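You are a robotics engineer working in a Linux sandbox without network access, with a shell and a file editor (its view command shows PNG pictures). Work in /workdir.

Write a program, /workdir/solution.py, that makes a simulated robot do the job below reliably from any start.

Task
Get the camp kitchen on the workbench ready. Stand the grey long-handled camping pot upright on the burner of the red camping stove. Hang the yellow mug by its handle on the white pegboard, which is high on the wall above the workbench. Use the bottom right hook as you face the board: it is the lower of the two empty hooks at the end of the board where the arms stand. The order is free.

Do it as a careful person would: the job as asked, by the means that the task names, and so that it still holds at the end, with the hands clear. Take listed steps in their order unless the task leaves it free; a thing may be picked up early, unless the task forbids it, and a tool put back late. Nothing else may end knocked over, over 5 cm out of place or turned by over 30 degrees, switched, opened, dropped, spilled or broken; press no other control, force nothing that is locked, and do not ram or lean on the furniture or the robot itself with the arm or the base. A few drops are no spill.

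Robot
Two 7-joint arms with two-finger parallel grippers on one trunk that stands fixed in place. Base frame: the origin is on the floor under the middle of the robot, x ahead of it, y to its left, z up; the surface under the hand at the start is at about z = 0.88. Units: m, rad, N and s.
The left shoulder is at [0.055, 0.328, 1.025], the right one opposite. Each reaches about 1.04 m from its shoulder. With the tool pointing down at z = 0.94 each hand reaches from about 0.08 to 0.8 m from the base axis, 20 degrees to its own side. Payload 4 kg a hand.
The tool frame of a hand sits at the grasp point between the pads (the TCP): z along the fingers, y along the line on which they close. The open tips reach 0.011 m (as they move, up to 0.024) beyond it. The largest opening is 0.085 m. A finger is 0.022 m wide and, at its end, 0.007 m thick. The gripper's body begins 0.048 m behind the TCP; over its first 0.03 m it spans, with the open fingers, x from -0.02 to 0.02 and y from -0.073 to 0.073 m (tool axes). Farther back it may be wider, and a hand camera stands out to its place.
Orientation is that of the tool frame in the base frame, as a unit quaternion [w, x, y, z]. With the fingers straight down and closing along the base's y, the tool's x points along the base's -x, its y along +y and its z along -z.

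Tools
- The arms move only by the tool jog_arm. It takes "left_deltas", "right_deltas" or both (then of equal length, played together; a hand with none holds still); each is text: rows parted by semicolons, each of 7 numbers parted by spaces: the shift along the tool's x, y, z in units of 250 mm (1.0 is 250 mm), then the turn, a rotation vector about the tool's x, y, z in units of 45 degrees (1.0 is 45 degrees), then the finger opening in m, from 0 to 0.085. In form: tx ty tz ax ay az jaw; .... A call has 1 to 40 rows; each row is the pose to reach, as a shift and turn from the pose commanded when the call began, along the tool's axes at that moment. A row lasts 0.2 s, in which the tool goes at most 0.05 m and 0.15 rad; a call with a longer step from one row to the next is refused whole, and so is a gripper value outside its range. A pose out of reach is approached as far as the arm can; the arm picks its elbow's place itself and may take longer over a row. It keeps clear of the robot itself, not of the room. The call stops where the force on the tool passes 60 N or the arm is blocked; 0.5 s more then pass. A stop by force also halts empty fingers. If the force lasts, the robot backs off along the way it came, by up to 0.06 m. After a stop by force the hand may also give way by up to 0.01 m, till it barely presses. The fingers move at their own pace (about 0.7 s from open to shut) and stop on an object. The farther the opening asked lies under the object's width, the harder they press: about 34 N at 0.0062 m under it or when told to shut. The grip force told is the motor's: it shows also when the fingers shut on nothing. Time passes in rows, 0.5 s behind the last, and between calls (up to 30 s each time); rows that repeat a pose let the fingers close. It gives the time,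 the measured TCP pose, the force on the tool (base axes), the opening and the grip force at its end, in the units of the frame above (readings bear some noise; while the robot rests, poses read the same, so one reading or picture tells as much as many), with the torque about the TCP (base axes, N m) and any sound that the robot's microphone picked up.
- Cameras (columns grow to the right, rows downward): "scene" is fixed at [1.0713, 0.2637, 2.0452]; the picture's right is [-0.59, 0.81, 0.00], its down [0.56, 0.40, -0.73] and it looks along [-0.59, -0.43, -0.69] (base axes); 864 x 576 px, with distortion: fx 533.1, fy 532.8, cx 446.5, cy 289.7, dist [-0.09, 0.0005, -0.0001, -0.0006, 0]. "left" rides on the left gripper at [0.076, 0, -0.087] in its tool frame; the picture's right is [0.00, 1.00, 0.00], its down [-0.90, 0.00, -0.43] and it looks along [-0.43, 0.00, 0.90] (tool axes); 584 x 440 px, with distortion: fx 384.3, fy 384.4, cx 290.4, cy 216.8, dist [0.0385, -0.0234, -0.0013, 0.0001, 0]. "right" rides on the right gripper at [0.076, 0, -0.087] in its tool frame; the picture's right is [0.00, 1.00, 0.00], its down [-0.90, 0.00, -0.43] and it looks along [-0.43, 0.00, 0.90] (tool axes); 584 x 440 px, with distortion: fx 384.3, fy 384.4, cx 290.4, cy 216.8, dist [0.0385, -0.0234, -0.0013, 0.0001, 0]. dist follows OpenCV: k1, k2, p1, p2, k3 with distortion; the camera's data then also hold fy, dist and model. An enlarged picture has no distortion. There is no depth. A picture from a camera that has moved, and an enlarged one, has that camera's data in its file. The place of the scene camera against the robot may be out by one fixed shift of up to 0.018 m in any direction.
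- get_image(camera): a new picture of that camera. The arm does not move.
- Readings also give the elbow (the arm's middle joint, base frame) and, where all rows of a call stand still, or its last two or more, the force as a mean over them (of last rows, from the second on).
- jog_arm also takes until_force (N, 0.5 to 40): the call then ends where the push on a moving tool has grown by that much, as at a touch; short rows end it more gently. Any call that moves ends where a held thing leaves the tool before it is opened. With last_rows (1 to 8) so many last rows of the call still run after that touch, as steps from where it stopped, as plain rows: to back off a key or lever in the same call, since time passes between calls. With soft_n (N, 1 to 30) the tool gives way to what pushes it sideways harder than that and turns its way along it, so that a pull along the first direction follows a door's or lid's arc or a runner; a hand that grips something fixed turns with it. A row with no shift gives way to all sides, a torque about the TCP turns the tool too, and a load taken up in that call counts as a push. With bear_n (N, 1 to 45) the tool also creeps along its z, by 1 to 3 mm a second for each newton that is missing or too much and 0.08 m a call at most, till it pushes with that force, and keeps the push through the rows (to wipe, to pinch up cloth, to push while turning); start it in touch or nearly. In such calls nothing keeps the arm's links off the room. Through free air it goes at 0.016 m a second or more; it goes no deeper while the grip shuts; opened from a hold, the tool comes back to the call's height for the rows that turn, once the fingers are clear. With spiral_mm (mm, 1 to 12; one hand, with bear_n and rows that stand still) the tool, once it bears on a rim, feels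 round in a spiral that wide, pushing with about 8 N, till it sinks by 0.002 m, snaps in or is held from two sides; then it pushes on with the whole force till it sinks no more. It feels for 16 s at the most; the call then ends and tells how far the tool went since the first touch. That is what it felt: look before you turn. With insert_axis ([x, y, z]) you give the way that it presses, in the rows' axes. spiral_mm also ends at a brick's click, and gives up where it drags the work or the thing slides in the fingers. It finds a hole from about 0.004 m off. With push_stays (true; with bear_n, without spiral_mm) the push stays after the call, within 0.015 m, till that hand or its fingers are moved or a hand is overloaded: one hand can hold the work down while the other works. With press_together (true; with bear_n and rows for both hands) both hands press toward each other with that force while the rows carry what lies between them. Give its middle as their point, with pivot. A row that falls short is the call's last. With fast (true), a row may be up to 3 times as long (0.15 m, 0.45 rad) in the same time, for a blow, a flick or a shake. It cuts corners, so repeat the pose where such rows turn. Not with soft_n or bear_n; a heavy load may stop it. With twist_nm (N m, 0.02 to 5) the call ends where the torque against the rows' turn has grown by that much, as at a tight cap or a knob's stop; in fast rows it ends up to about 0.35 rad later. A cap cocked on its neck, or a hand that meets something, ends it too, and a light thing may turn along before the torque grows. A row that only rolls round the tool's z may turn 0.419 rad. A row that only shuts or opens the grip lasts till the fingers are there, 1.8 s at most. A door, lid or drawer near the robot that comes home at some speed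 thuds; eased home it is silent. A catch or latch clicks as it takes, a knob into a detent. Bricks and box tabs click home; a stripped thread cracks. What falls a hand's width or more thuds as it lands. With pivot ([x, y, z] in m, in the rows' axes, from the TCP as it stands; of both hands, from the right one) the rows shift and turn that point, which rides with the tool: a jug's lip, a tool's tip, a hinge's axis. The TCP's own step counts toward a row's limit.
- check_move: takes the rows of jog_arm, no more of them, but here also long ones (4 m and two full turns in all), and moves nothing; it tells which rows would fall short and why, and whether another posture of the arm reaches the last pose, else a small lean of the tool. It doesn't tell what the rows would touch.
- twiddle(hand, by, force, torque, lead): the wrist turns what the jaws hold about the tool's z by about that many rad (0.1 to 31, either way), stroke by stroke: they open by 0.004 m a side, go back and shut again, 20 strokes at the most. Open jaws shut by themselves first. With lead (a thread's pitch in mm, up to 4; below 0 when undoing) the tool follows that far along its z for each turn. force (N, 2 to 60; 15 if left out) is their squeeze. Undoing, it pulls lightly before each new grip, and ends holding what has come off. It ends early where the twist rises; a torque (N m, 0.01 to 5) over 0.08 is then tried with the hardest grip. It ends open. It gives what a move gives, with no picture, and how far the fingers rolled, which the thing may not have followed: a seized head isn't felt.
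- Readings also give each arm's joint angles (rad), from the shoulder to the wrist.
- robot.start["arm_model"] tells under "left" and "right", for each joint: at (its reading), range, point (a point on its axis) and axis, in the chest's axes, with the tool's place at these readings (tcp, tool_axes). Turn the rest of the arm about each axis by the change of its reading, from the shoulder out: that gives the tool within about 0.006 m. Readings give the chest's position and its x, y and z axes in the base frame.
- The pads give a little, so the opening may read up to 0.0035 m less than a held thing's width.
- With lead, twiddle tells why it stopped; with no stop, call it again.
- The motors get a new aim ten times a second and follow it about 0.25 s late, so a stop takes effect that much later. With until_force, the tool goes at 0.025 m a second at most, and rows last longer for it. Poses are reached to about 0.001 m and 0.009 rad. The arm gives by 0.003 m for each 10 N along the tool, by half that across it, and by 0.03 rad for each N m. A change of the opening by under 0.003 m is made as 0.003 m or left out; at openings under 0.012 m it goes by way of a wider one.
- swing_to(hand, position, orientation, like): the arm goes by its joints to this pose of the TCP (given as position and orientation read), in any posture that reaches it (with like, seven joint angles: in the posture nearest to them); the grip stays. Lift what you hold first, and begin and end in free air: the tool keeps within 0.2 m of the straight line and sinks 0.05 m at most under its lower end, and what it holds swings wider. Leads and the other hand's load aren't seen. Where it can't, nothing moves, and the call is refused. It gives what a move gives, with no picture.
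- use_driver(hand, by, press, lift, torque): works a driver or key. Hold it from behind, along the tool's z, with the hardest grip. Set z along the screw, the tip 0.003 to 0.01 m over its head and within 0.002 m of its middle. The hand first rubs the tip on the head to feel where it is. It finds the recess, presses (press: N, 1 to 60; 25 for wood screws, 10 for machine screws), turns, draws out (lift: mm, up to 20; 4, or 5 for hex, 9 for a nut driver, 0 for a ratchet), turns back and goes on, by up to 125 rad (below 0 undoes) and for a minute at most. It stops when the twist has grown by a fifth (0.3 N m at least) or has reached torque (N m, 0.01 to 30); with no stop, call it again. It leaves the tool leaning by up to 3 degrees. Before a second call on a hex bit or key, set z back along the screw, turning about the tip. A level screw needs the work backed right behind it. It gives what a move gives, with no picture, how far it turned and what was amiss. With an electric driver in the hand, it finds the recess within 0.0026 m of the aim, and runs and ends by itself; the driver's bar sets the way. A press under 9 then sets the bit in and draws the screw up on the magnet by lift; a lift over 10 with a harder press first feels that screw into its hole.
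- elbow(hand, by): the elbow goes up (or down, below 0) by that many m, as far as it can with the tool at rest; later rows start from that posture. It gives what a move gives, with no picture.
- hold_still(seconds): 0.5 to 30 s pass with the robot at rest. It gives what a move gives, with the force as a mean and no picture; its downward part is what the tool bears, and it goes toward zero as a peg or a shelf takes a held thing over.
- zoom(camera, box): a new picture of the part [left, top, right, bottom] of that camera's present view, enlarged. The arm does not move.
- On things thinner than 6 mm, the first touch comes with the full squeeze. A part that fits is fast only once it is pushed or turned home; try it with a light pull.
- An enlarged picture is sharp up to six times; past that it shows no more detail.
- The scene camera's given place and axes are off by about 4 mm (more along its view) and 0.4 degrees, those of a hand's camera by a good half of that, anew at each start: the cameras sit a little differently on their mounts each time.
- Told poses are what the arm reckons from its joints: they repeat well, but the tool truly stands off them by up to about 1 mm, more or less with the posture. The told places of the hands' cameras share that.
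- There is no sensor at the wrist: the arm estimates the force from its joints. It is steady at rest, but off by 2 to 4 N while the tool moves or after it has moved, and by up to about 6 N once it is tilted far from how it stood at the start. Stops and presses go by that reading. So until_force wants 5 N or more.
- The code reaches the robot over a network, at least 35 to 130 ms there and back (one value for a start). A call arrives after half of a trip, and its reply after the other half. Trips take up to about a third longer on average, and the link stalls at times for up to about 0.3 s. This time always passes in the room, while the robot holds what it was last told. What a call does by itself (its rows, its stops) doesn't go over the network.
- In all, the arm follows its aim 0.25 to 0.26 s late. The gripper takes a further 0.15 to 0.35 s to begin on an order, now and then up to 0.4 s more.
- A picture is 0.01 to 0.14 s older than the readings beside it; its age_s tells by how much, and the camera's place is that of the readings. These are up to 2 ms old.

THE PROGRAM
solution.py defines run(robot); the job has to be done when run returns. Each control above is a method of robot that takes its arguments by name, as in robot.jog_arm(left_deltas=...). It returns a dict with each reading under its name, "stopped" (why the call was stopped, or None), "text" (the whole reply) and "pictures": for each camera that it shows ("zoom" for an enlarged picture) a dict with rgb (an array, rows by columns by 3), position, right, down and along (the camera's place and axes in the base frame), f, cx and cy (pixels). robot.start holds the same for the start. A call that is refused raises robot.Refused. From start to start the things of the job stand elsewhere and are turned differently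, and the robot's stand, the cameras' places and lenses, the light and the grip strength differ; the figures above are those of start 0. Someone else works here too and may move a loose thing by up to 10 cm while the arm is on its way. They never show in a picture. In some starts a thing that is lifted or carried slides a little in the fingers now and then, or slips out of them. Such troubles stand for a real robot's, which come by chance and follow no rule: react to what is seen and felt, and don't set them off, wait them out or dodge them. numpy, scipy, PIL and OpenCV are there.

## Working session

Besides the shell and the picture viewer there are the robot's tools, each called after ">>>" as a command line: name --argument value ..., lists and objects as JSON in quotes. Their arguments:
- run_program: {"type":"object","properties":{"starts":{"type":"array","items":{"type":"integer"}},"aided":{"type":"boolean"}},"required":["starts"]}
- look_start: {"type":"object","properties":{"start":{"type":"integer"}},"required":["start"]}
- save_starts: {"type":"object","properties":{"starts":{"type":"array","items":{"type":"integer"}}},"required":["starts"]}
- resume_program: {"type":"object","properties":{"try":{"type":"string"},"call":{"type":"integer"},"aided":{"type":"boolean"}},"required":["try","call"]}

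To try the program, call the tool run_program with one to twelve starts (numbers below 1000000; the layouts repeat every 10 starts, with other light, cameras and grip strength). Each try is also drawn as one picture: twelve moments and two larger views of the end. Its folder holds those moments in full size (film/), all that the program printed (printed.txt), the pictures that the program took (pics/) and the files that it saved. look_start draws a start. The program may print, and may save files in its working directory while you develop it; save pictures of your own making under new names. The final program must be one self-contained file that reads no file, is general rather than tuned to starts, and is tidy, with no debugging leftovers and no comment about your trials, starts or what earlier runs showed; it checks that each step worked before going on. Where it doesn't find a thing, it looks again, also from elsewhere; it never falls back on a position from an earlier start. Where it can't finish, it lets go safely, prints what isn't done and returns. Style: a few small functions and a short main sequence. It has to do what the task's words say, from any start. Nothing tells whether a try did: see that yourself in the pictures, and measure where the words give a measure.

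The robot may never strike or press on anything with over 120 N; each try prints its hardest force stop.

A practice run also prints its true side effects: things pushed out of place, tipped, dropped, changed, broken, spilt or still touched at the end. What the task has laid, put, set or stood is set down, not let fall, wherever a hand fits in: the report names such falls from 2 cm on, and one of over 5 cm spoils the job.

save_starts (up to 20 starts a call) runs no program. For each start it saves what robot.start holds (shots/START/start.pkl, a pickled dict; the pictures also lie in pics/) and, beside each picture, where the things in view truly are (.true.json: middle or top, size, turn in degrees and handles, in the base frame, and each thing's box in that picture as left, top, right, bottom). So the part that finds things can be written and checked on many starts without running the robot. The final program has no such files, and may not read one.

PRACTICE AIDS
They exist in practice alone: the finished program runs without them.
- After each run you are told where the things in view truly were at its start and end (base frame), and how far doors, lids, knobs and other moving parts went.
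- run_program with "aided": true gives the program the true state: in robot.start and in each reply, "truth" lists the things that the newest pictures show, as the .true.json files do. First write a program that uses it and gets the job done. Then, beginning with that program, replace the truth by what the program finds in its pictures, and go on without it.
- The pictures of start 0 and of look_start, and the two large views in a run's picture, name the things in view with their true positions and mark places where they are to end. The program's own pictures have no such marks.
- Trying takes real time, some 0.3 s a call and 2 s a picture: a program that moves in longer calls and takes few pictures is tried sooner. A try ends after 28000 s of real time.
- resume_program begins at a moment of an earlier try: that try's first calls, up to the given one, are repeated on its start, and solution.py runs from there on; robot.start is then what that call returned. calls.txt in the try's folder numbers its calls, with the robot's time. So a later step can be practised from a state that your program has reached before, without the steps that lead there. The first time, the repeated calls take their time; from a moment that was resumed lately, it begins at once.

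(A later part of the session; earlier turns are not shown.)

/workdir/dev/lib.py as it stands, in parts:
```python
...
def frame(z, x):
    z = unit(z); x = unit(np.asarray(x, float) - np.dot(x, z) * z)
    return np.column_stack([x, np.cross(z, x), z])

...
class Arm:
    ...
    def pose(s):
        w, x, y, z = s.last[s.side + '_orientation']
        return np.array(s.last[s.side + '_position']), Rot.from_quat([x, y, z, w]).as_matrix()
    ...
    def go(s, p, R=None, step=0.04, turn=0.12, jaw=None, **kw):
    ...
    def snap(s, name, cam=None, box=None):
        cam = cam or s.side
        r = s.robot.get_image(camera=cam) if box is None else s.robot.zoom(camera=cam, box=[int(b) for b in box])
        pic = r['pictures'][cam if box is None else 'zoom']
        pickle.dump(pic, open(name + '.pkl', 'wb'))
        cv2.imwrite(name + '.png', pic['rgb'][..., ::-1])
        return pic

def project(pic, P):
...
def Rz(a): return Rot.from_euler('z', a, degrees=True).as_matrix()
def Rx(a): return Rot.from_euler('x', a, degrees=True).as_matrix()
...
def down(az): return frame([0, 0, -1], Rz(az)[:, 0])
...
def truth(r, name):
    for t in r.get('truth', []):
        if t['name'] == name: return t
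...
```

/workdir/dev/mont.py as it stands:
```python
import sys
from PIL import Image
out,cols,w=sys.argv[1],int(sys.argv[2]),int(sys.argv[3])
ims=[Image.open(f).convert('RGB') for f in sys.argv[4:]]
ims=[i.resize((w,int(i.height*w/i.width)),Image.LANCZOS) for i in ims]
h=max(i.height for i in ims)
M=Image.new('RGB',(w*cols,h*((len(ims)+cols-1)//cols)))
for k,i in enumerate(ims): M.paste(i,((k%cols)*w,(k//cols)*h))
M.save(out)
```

```bash
cd /workdir; cat >> dev/lib.py <<'EOF'
def side(az, phi, cam):
    d = Rz(az)[:, 0]; f = np.radians(phi)
    return frame(np.sin(f) * d - np.cos(f) * np.array([0, 0, 1]), cam * d)
def rep(a, tag):
    r = a.robot.hold_still(seconds=0.5)
    t = truth(a.robot.get_image(camera='scene'), 'mug')
    print('   ', tag, 'w', r['right_width'], 'grip', r['right_gripper_force'], 'F', r['right_contact_force'], 'T', r['right_ft_torque'], 'z', r['right_position'][2], {k: t[k] for k in ('centre', 'yaw', 'tilt', 'foot_top_z', 'handles')} if t else None)
    return t
EOF
cat > dev/e4.py <<'EOF'
def run(robot):
    a = Arm(robot)
    hook = np.array(truth(robot.start, 'bottom right pegboard hook')['top'])
    burner = np.array(truth(robot.start, 'butane table stove trivet')['top'])
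    off = hook - [0.632, -0.571, 1.553]
    tip = hook + [0, 0.037, 0.0167]
    pot = np.array([0.374, -0.138, 0.88]) + off
    mug = np.array([0.78, -0.1195, 0.888]) + off
    a.go([0.38, -0.25, 1.17], down(270))
    a.go([0.42, -0.2, 1.17], down(340))
    R = down(-20); r = Rz(70)[:, 0]
    g = pot + r * 0.069 + [0, 0, 0.086 - 0.012]
    a.go(g + [0, 0, 0.08], R, jaw=0.035)
    a.go(g, step=0.02)
    a.go(g, jaw=0)
    a.go(g + [0, 0, 0.14], step=0.025)
    g2 = burner + Rz(110)[:, 0] * 0.069 + [0, 0, 0.086 - 0.012]
    a.go(g2 + [0, 0, 0.035], down(20), step=0.03)
    a.go(g2 + [0, 0, 0.010], step=0.01)
    a.go(g2 + [0, 0, -0.01], step=0.002, until_force=5)
    a.go(a.pose()[0], jaw=0.035)
    a.go(g2 + [0, 0, 0.1])
    gp = np.array([0, 0, 0.075])
    R = side(-40, 35, 1); g = mug + gp
    a.go([0.55, -0.15, 1.18], R, jaw=0.085)
    a.go(g - 0.16 * R[:, 2], R); a.snap('mug_hi')
    a.go(g - 0.06 * R[:, 2], R); a.snap('mug_pre')
    a.go(g, step=0.01, until_force=6); a.snap('mug_at'); rep(a, 'at')
    a.go(g, jaw=0); rep(a, 'closed')
    a.go(g + [0, 0, 0.02], step=0.01); a.snap('mug_lift'); rep(a, 'lift')
    a.go(g + [-0.05, 0, 0.15], step=0.025)
    o = pot + [0.025, 0, 0]; g = o + gp
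    a.go(g + [0, 0, 0.15], Rz(50) @ R, step=0.03)
    a.go(g + [0, 0, 0.01], step=0.025); a.snap('mug_over'); rep(a, 'over')
    a.go(g + [0, 0, -0.01], step=0.002, until_force=5)
    a.go(a.pose()[0], jaw=0.085)
    a.go(g - 0.08 * a.pose()[1][:, 2]); t = rep(a, 'put')
    Rm = Rz(t['yaw']); o = np.array(t['centre']) - Rm[:, 0] * 0.0195; o[2] = 0.88
    gR = side(-50, 60, -1); R = Rm @ gR; g = o + gp
    a.go(g + [0, 0.02, 0.13], down(50))
    a.go(g - 0.14 * R[:, 2] + [0, 0, 0.03], R); a.snap('mug2_hi')
    a.go(g - 0.07 * R[:, 2], R); a.snap('mug2_pre')
    a.go(g, step=0.01, until_force=6); a.snap('mug2_at'); rep(a, 'at')
    a.go(g, jaw=0); rep(a, 'closed')
    a.go(g + [0, 0, 0.02], step=0.01); a.snap('mug2_lift'); rep(a, 'lift')
    a.go(g + [0.03, 0, 0.25])
    def at(y, z, gam):
        Rm = Rx(gam) @ frame([-1, 0, 0], [0, 0, 1])
        return tip + [0, y, z] + Rm @ (gp - [0.0718, 0, 0.050]), Rm @ gR
    p, R = at(0.05, 0.03, 30)
    a.go([0.55, -0.33 + off[1] / 2, 1.40], R); a.snap('way')
    a.go(p, R); a.snap('pre_hook'); rep(a, 'pre')
    u, v = project(robot.start['pictures']['scene'], hook + [0, 0.03, -0.03]); box = [u - 120, v - 80, u + 120, v + 80]
    a.snap('s_pre', 'scene', box)
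    for k, w in enumerate([(0.02, 0.026, 30), (-0.003, 0.017, 30), (-0.022, -0.001, 30), (-0.032, -0.001, 0)]):
        a.go(*at(*w), step=0.005, turn=0.06, until_force=6); a.snap('thread%d' % k); a.snap('s_thread%d' % k, 'scene', box)
    rep(a, 'in')
    a.go(*at(-0.032, -0.02, 0), step=0.001, until_force=5); rep(a, 'down')
    a.go(a.pose()[0], jaw=0.085); rep(a, 'open')
    p, R = a.pose()
    a.go(p - 0.03 * R[:, 2], step=0.005); rep(a, 'out')
    a.go(p - 0.10 * R[:, 2], step=0.02); rep(a, 'out'); a.snap('hung'); a.snap('s_hung', 'scene', box)
    robot.hold_still(seconds=5); rep(a, 'later')
EOF
cat dev/lib.py dev/e4.py > solution.py
```

```text
(no output)
```

>>> run_program --starts '[10]' --aided true

```text
start 10: the program ran to its end; ended at 109 s after 93 calls; force stops 0; side effects: none; picture: runs/005_start10/film.png
truly, at the start (base frame, m): camping pot middle [0.424, -0.12, 0.923], turned 110.0 degrees; butane table stove trivet top [0.515, -0.41, 0.983], turned 180.0 degrees; mug middle [0.78, -0.139, 0.936], turned -90.0 degrees; bottom right pegboard hook top [0.632, -0.571, 1.553], turned 180.0 degrees; butane table stove knob middle [0.355, -0.271, 0.918], turned to 0.0 degrees (shut 0.0, open 180.0); butane canister middle [0.353, -0.41, 0.922], turned 180.0 degrees; butane table stove canister lock middle [0.333, -0.472, 0.936], slid to 0.0 (shut 0.0, open 0.016); butane table stove middle [0.47, -0.41, 0.931], turned 180.0 degrees; chalk drawer middle [0.384, -0.562, 1.278], slid to 0.0 (shut 0.0, open 0.105); felt pads drawer middle [0.281, -0.562, 1.278], slid to 0.0 (shut 0.0, open 0.105); eyelets drawer middle [0.384, -0.562, 1.346], slid to 0.0 (shut 0.0, open 0.105); rivets drawer middle [0.281, -0.562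, 1.346], slid to 0.0 (shut 0.0, open 0.105); empty seltzer can middle [0.58, -0.16, 0.941], turned -20.0 degrees; shims drawer middle [0.178, -0.562, 1.278], slid to 0.0 (shut 0.0, open 0.105); fuses drawer middle [0.384, -0.562, 1.414], slid to 0.0 (shut 0.0, open 0.105); cotters drawer middle [0.178, -0.562, 1.346], slid to 0.0 (shut 0.0, open 0.105)
truly, at the end (base frame, m): camping pot middle [0.54, -0.349, 1.026], turned 164.0 degrees; butane table stove trivet top [0.515, -0.41, 0.983], turned 180.0 degrees; mug middle [0.638, -0.565, 1.509], turned -5.0 degrees; bottom right pegboard hook top [0.632, -0.571, 1.553], turned 180.0 degrees; fuses drawer middle [0.384, -0.562, 1.414], slid to 0.0 (shut 0.0, open 0.105); screws drawer middle [0.384, -0.562, 1.482], slid to 0.0 (shut 0.0, open 0.105); eyelets drawer middle [0.384, -0.562, 1.346], slid to 0.0 (shut 0.0, open 0.105); braces drawer middle [0.384, -0.562, 1.55], slid to 0.0 (shut 0.0, open 0.105); chalk drawer middle [0.384, -0.562, 1.278], slid to 0.0 (shut 0.0, open 0.105); small nuts drawer middle [0.384, -0.562, 1.618], slid to 0.0 (shut 0.0, open 0.105); wire nuts drawer middle [0.281, -0.562, 1.414], slid to 0.0 (shut 0.0, open 0.105); anchors drawer middle [0.281, -0.562, 1.482], slid to 0.0 (shut 0.0, open 0.105); rivets drawer middle [0.281, -0.562, 1.346], slid to 0.0 (shut 0.0, open 0.105); knobs drawer middle [0.281, -0.562, 1.55], slid to 0.0 (shut 0.0, open 0.105); can crusher lever middle [0.731, -0.329, 1.231], turned to 88.0 degrees (shut 0.0, open 88.0); felt pads drawer middle [0.281, -0.562, 1.278], slid to 0.0 (shut 0.0, open 0.105)
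truly, parts that move: butane table stove knob turns from 0 (shut) to 180 (open) degrees: 0 at the start, 0 to 0 on the way, 0 at the end; butane table stove canister lock slides from 0 (shut) to 16 (open) mm: 0 at the start, 0 to 0 on the way, 0 at the end; chalk drawer slides from 0 (shut) to 105 (open) mm: 0 at the start, 0 to 0 on the way, 0 at the end; felt pads drawer slides from 0 (shut) to 105 (open) mm: 0 at the start, 0 to 0 on the way, 0 at the end; eyelets drawer slides from 0 (shut) to 105 (open) mm: 0 at the start, 0 to 0 on the way, 0 at the end; rivets drawer slides from 0 (shut) to 105 (open) mm: 0 at the start, 0 to 0 on the way, 0 at the end; shims drawer slides from 0 (shut) to 105 (open) mm: 0 at the start, 0 to 0 on the way, 0 at the end; fuses drawer slides from 0 (shut) to 105 (open) mm: 0 at the start, 0 to 0 on the way, 0 at the end
ang 0.001 stop None elbow [0.2269, -0.0838, 1.3231] q [1.021, 0.77, 1.988, 1.316, 0.106, 0.475, 0.871] F [-0.1, 0.1, -5.3] w 0.0794 pics []
go [ 0.607 -0.566  1.497] err [ 0.     -0.0006  0.0004] ang 0.008 stop None elbow [0.364, -0.0911, 1.1901] q [0.705, 1.154, 2.154, 1.712, 0.031, -0.321, 0.752] F [-0.3, 0.4, -2.9] w 0.0794 pics []
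    in w 0.0794 grip 26.5 F [-0.1, 0.3, -3.4] T [0.52, 0.21, 0.04] z 1.4971 {'centre': [0.64, -0.567, 1.516], 'yaw': 57.0, 'tilt': 89, 'foot_top_z': [1.455, 1.577], 'handles': [[0.634, -0.566, 1.568]]}
go [ 0.607 -0.566  1.478] err [-0.0005 -0.0006  0.0127] ang 0.011 stop stopped in row 10 (right hand): the force on the tool changed by as much as was asked; the commanded pose now lies on the row's line, as far along as the tool got elbow [0.368, -0.09, 1.182] q [0.7, 1.175, 2.155, 1.726, 0.014, -0.326, 0.745] F [-2.8, 0.8, -2.1] w 0.0794 pics []
    down w 0.0794 grip 26.8 F [-3.0, 0.5, -2.0] T [0.64, 0.09, 0.05] z 1.4907 {'centre': [0.639, -0.566, 1.51], 'yaw': 68.0, 'tilt': 89, 'foot_top_z': [1.449, 1.571], 'handles': [[0.633, -0.565, 1.562]]}
go [ 0.606 -0.567  1.491] err [ 0.0006  0.0008 -0.0001] ang 0.014 stop None elbow [0.364, -0.089, 1.1879] q [0.71, 1.159, 2.149, 1.731, 0.028, -0.337, 0.749] F [-1.8, 1.3, -2.2] w 0.0851 pics []
    open w 0.0851 grip 0.0 F [-1.6, 1.4, -2.3] T [0.48, -0.06, 0.01] z 1.4906 {'centre': [0.638, -0.565, 1.509], 'yaw': -5.0, 'tilt': 88, 'foot_top_z': [1.448, 1.571], 'handles': [[0.633, -0.565, 1.562]]}
go [ 0.592 -0.546  1.474] err [-0.     -0.0004 -0.    ] ang 0.000 stop None elbow [0.3531, -0.0669, 1.1741] q [0.771, 1.196, 2.171, 1.815, 0.028, -0.353, 0.75] F [-2.2, -0.1, -1.7] w 0.0851 pics []
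    out w 0.0851 grip 0.1 F [-1.9, 0.1, -1.8] T [0.43, -0.17, 0.24] z 1.474 {'centre': [0.638, -0.565, 1.509], 'yaw': -5.0, 'tilt': 88, 'foot_top_z': [1.448, 1.571], 'handles': [[0.633, -0.565, 1.562]]}
go [ 0.557 -0.5    1.435] err [-0.0002  0.0003  0.0002] ang 0.000 stop None elbow [0.3191, -0.0179, 1.137] q [0.916, 1.288, 2.218, 1.99, 0.028, -0.365, 0.757] F [-1.9, 0.6, -1.4] w 0.0851 pics []
    out w 0.0851 grip 0.1 F [-1.5, 0.6, -0.8] T [0.47, -0.06, 0.18] z 1.4348 {'centre': [0.638, -0.565, 1.509], 'yaw': -5.0, 'tilt': 88, 'foot_top_z': [1.448, 1.571], 'handles': [[0.633, -0.565, 1.562]]}
    later w 0.0851 grip 0.0 F [-1.5, 0.4, -0.9] T [0.46, -0.09, 0.18] z 1.4348 {'centre': [0.638, -0.565, 1.509], 'yaw': -5.0, 'tilt': 88, 'foot_top_z': [1.448, 1.571], 'handles': [[0.633, -0.565, 1.562]]}
```

```bash
cd /workdir/runs/005_start10; sed -e 's/ pics \[\]//' -e 's/stop None //' printed.txt | cut -c1-230 | head -52; python3 ../../dev/mont.py ../../dev/a.png 4 460 mug_hi.png mug_pre.png mug_at.png mug_over.png mug2_hi.png mug2_pre.png mug2_at.png way.png pre_hook.png thread1.png thread3.png hung.png s_pre.png s_thread1.png s_thread3.png s_hung.png
```

```text
go [ 0.38 -0.25  1.17] err [ 0.0002 -0.0001  0.0006] ang 0.003 elbow [0.0682, -0.2489, 1.4381] q [-1.831, -0.178, -1.78, 1.393, -0.175, 1.707, -1.543] F [2.2, 1.0, -1.1] w 0.0851
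go [ 0.42 -0.2   1.17] err [ 0.0002  0.0002 -0.0006] ang 0.003 elbow [0.1108, -0.2212, 1.4281] q [-2.138, -0.274, -2.131, 1.251, -0.234, 1.74, -0.4] F [-1.0, 2.8, 0.2] w 0.0851
go [ 0.398 -0.073  1.034] err [-0.0001  0.0002  0.0003] ang 0.007 elbow [0.1029, -0.1619, 1.4081] q [-1.913, -0.41, -2.206, 1.529, -0.34, 1.372, -0.614] F [-0.9, 0.8, 0.6] w 0.0347
go [ 0.398 -0.073  0.954] err [ 0.0009 -0.001   0.0002] ang 0.003 elbow [0.119, -0.1351, 1.393] q [-1.943, -0.492, -2.244, 1.7, -0.421, 1.155, -0.534] F [1.8, -0.5, 0.6] w 0.0347
go [ 0.398 -0.073  0.954] err [-0.0004  0.0001  0.0017] ang 0.018 elbow [0.1181, -0.132, 1.392] q [-1.934, -0.499, -2.241, 1.684, -0.41, 1.173, -0.552] F [2.4, 1.7, 3.7] w 0.0056
go [ 0.398 -0.073  1.094] err [-0.0007 -0.001  -0.0017] ang 0.026 elbow [0.098, -0.1762, 1.4151] q [-1.913, -0.372, -2.19, 1.386, -0.311, 1.532, -0.649] F [3.1, 0.2, -3.4] w 0.0032
go [ 0.491 -0.345  1.092] err [-0.0008 -0.0003  0.0026] ang 0.011 elbow [0.1941, -0.24, 1.4141] q [-2.648, -0.38, -2.265, 1.346, -0.281, 1.545, 0.696] F [-1.0, 0.8, -3.3] w 0.0032
go [ 0.491 -0.345  1.067] err [ 0.0009 -0.0013  0.0069] ang 0.023 elbow [0.1908, -0.236, 1.414] q [-2.62, -0.379, -2.248, 1.422, -0.284, 1.452, 0.709] F [-1.1, -0.6, 10.9] w 0.0028
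go [ 0.491 -0.345  1.047] err [ 0.001  -0.0012  0.0278] ang 0.006 stop stopped in row 3 (right hand): the force on the tool changed by as much as was asked; the commanded pose now lies on the row's line, as far along as the tool g
go [ 0.492 -0.346  1.075] err [ 0.0006  0.001  -0.0011] ang 0.018 elbow [0.199, -0.235, 1.4109] q [-2.635, -0.398, -2.246, 1.4, -0.304, 1.485, 0.721] F [-0.5, -0.2, 0.7] w 0.0347
go [ 0.491 -0.345  1.157] err [-0.0006 -0.0003  0.0004] ang 0.003 elbow [0.1961, -0.244, 1.4138] q [-2.677, -0.379, -2.241, 1.145, -0.293, 1.74, 0.695] F [1.0, 0.4, 1.4] w 0.0347
go [ 0.55 -0.15  1.18] err [-0.0004  0.0006 -0.0013] ang 0.004 elbow [0.1119, -0.1042, 1.3762] q [-1.855, -0.569, -1.892, 1.148, -0.07, 1.377, -0.902] F [-0.3, -1.2, -3.5] w 0.0851
go [ 0.71  -0.061  1.094] err [ 0.0003 -0.0006 -0.0001] ang 0.004 elbow [0.302, -0.069, 1.249] q [-2.361, -0.995, -2.112, 0.41, -0.323, 1.599, -1.005] F [-0.7, -1.2, -1.4] w 0.0851
go [ 0.754 -0.097  1.012] err [-0.      0.0012  0.0004] ang 0.002 elbow [0.316, -0.0648, 1.2282] q [-2.381, -1.054, -2.143, 0.611, -0.328, 1.349, -0.974] F [-2.2, 0.3, 1.1] w 0.0851
go [ 0.78  -0.12   0.963] err [ 0.0002 -0.0001 -0.0001] ang 0.002 elbow [0.3361, -0.0681, 1.2051] q [-2.421, -1.115, -2.147, 0.653, -0.367, 1.243, -0.953] F [0.1, -0.3, -1.4] w 0.0851
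    at w 0.0851 grip 0.1 F [0.1, 0.1, -1.8] T [0.25, -0.1, 0.21] z 0.9633 {'centre': [0.78, -0.139, 0.936], 'yaw': -90.0, 'tilt': 0, 'foot_top_z': [0.888, 0.983], 'handles': [[0.78, -0.191, 0.942]]}
go [ 0.78  -0.12   0.963] err [0.     0.0001 0.0003] ang 0.003 elbow [0.335, -0.067, 1.205] q [-2.419, -1.115, -2.145, 0.654, -0.367, 1.241, -0.953] F [-0.1, -0.1, -1.7] w 0.0794
    closed w 0.0794 grip 27.5 F [-0.3, -0.2, -1.8] T [0.26, -0.14, 0.27] z 0.9633 {'centre': [0.78, -0.139, 0.936], 'yaw': -90.0, 'tilt': 0, 'foot_top_z': [0.888, 0.983], 'handles': [[0.78, -0.191, 0.942]]}
go [ 0.78  -0.12   0.983] err [-0.0001  0.     -0.001 ] ang 0.004 elbow [0.338, -0.0729, 1.2101] q [-2.435, -1.103, -2.14, 0.606, -0.368, 1.292, -0.948] F [-0.1, -1.5, -4.6] w 0.0794
    lift w 0.0794 grip 27.8 F [0.0, -1.8, -4.4] T [0.29, 0.17, 0.1] z 0.9824 {'centre': [0.78, -0.139, 0.955], 'yaw': -90.0, 'tilt': 0, 'foot_top_z': [0.907, 1.002], 'handles': [[0.78, -0.191, 0.961]]}
go [ 0.73  -0.12   1.113] err [ 0.0003 -0.0005  0.0007] ang 0.000 elbow [0.308, -0.093, 1.2702] q [-2.423, -0.937, -2.117, 0.49, -0.319, 1.531, -0.902] F [-1.8, 0.0, -4.0] w 0.0794
go [ 0.399 -0.138  1.105] err [-0.001   0.0006 -0.0014] ang 0.008 elbow [0.09, -0.4449, 1.429] q [-1.18, 0.295, -2.208, 1.993, 0.822, 1.019, -1.159] F [0.6, -0.3, -4.1] w 0.0794
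go [ 0.399 -0.138  0.965] err [-0.0005 -0.0002  0.0013] ang 0.009 elbow [0.032, -0.2818, 1.4419] q [-1.288, -0.113, -1.894, 2.321, 0.59, 0.272, -0.991] F [0.6, 1.1, -4.2] w 0.0794
    over w 0.0794 grip 27.3 F [1.0, 1.1, -4.5] T [-0.23, 0.24, 0.02] z 0.9663 {'centre': [0.413, -0.151, 0.939], 'yaw': -40.0, 'tilt': 0, 'foot_top_z': [0.891, 0.986], 'handles': [[0.454, -0.184, 0.945]]}
go [ 0.399 -0.138  0.945] err [-0.0003 -0.0005  0.0106] ang 0.003 stop stopped in row 8 (right hand): the force on the tool changed by as much as was asked; the commanded pose now lies on the row's line, as far along as the tool g
go [ 0.399 -0.138  0.956] err [ 0.0001  0.0003 -0.0001] ang 0.000 elbow [0.0318, -0.2631, 1.4398] q [-1.372, -0.155, -1.95, 2.344, 0.538, 0.209, -0.946] F [0.9, 0.1, 0.0] w 0.0851
go [ 0.354 -0.146  1.02 ] err [ 0.0011 -0.0002  0.    ] ang 0.002 elbow [0.0979, -0.4381, 1.4301] q [-1.096, 0.286, -2.183, 2.279, 0.995, 0.862, -1.501] F [1.2, -0.9, -0.7] w 0.0851
    put w 0.0851 grip 0.1 F [0.8, -1.4, -0.6] T [0.19, 0.02, 0.1] z 1.0205 {'centre': [0.413, -0.15, 0.928], 'yaw': -40.0, 'tilt': 0, 'foot_top_z': [0.88, 0.975], 'handles': [[0.453, -0.184, 0.934]]}
go [ 0.398 -0.117  1.085] err [-0.0318 -0.0253 -0.0463] ang 0.708 stop stopped in row 4 (right hand): the arm was blocked (upper arm on something outside); the commanded pose is now the measured one elbow [0.1209, -0.441, 1.426] q
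go [ 0.398 -0.016  1.055] err [-0.0056 -0.0198 -0.003 ] ang 0.291 elbow [0.1548, 0.0001, 1.2679] q [1.314, 0.942, 0.908, 0.894, 0.016, 2.053, 0.869] F [-2.3, 1.4, -1.6] w 0.0851
go [ 0.398 -0.077  0.99 ] err [ 0.0003 -0.0001  0.0001] ang 0.007 elbow [0.1502, 0.0222, 1.237] q [1.342, 1.031, 0.831, 1.103, 0.15, 1.892, 1.009] F [-0.8, -0.9, -0.9] w 0.0851
go [ 0.398 -0.137  0.955] err [-0.0002 -0.0002  0.0002] ang 0.003 elbow [0.1409, 0.0152, 1.251] q [1.361, 0.991, 0.845, 1.375, 0.159, 1.656, 0.979] F [-1.4, 1.2, -3.2] w 0.0851
    at w 0.0851 grip 0.1 F [-1.5, 1.2, -3.1] T [-0.26, -0.34, 0.13] z 0.9553 {'centre': [0.413, -0.15, 0.928], 'yaw': -40.0, 'tilt': 0, 'foot_top_z': [0.88, 0.975], 'handles': [[0.453, -0.184, 0.934]]}
go [ 0.398 -0.137  0.955] err [-0.0001  0.0001  0.0005] ang 0.000 elbow [0.1409, 0.0152, 1.251] q [1.363, 0.991, 0.846, 1.375, 0.161, 1.658, 0.977] F [-1.6, 1.1, -0.8] w 0.0794
    closed w 0.0794 grip 28.1 F [-1.9, 1.0, -0.8] T [-0.26, -0.29, 0.15] z 0.9555 {'centre': [0.412, -0.151, 0.928], 'yaw': -40.0, 'tilt': 0, 'foot_top_z': [0.88, 0.975], 'handles': [[0.452, -0.185, 0.934]]}
go [ 0.398 -0.137  0.975] err [ 0.0003  0.0005 -0.0009] ang 0.003 elbow [0.1389, 0.0092, 1.262] q [1.363, 0.962, 0.85, 1.36, 0.182, 1.689, 0.991] F [-0.6, 1.5, -4.8] w 0.0794
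    lift w 0.0794 grip 27.4 F [-0.5, 1.4, -4.8] T [-0.08, -0.01, -0.06] z 0.9739 {'centre': [0.413, -0.151, 0.946], 'yaw': -40.0, 'tilt': 0, 'foot_top_z': [0.898, 0.994], 'handles': [[0.453, -0.185, 0.953]]}
go [ 0.428 -0.137  1.205] err [-0.002   0.0001 -0.0157] ang 0.003 elbow [0.147, 0.0151, 1.25] q [1.354, 0.991, 1.532, 0.899, 0.061, 2.051, 1.681] F [-1.3, -0.5, -4.7] w 0.0794
go [ 0.55 -0.33  1.4 ] err [ 0.     -0.0001  0.0009] ang 0.002 elbow [0.1411, 0.0419, 1.2041] q [1.396, 1.119, 2.136, 1.541, 0.075, 0.689, 0.737] F [-0.3, 0.1, -6.6] w 0.0794
go [ 0.607 -0.448  1.538] err [-0.0007 -0.0008 -0.0002] ang 0.001 elbow [0.2161, -0.0699, 1.316] q [1.079, 0.791, 2.016, 1.147, 0.094, 0.689, 0.888] F [-3.0, -0.9, -3.4] w 0.0794
    pre w 0.0794 grip 27.0 F [-2.8, -1.2, -3.8] T [0.47, 0.32, 0.45] z 1.5371 {'centre': [0.639, -0.458, 1.554], 'yaw': -88.0, 'tilt': 90, 'foot_top_z': [1.482, 1.625], 'handles': [[0.633, -0.484, 1.6]]}
go [ 0.607 -0.478  1.534] err [-0.0003  0.0005 -0.0002] ang 0.001 elbow [0.22, -0.079, 1.323] q [1.052, 0.77, 2.002, 1.192, 0.101, 0.618, 0.89] F [-2.2, 1.9, -5.1] w 0.0794
go [ 0.607 -0.501  1.525] err [-0.0002 -0.0005 -0.0008] ang 0.003 elbow [0.223, -0.0841, 1.325] q [1.033, 0.761, 1.991, 1.246, 0.105, 0.55, 0.887] F [-1.1, 0.2, -5.1] w 0.0794
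go [ 0.607 -0.52   1.507] err [0.     0.0007 0.0007] ang 0.001 elbow [0.2269, -0.0838, 1.3231] q [1.021, 0.77, 1.988, 1.316, 0.106, 0.475, 0.871] F [-0.1, 0.1, -5.3] w 0.0794
go [ 0.607 -0.566  1.497] err [ 0.     -0.0006  0.0004] ang 0.008 elbow [0.364, -0.0911, 1.1901] q [0.705, 1.154, 2.154, 1.712, 0.031, -0.321, 0.752] F [-0.3, 0.4, -2.9] w 0.0794
    in w 0.0794 grip 26.5 F [-0.1, 0.3, -3.4] T [0.52, 0.21, 0.04] z 1.4971 {'centre': [0.64, -0.567, 1.516], 'yaw': 57.0, 'tilt': 89, 'foot_top_z': [1.455, 1.577], 'handles': [[0.634, -0.566, 1.568]]}
go [ 0.607 -0.566  1.478] err [-0.0005 -0.0006  0.0127] ang 0.011 stop stopped in row 10 (right hand): the force on the tool changed by as much as was asked; the commanded pose now lies on the row's line, as far along as the tool 
    down w 0.0794 grip 26.8 F [-3.0, 0.5, -2.0] T [0.64, 0.09, 0.05] z 1.4907 {'centre': [0.639, -0.566, 1.51], 'yaw': 68.0, 'tilt': 89, 'foot_top_z': [1.449, 1.571], 'handles': [[0.633, -0.565, 1.562]]}
go [ 0.606 -0.567  1.491] err [ 0.0006  0.0008 -0.0001] ang 0.014 elbow [0.364, -0.089, 1.1879] q [0.71, 1.159, 2.149, 1.731, 0.028, -0.337, 0.749] F [-1.8, 1.3, -2.2] w 0.0851
    open w 0.0851 grip 0.0 F [-1.6, 1.4, -2.3] T [0.48, -0.06, 0.01] z 1.4906 {'centre': [0.638, -0.565, 1.509], 'yaw': -5.0, 'tilt': 88, 'foot_top_z': [1.448, 1.571], 'handles': [[0.633, -0.565, 1.562]]}
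go [ 0.592 -0.546  1.474] err [-0.     -0.0004 -0.    ] ang 0.000 elbow [0.3531, -0.0669, 1.1741] q [0.771, 1.196, 2.171, 1.815, 0.028, -0.353, 0.75] F [-2.2, -0.1, -1.7] w 0.0851
    out w 0.0851 grip 0.1 F [-1.9, 0.1, -1.8] T [0.43, -0.17, 0.24] z 1.474 {'centre': [0.638, -0.565, 1.509], 'yaw': -5.0, 'tilt': 88, 'foot_top_z': [1.448, 1.571], 'handles': [[0.633, -0.565, 1.562]]}
```

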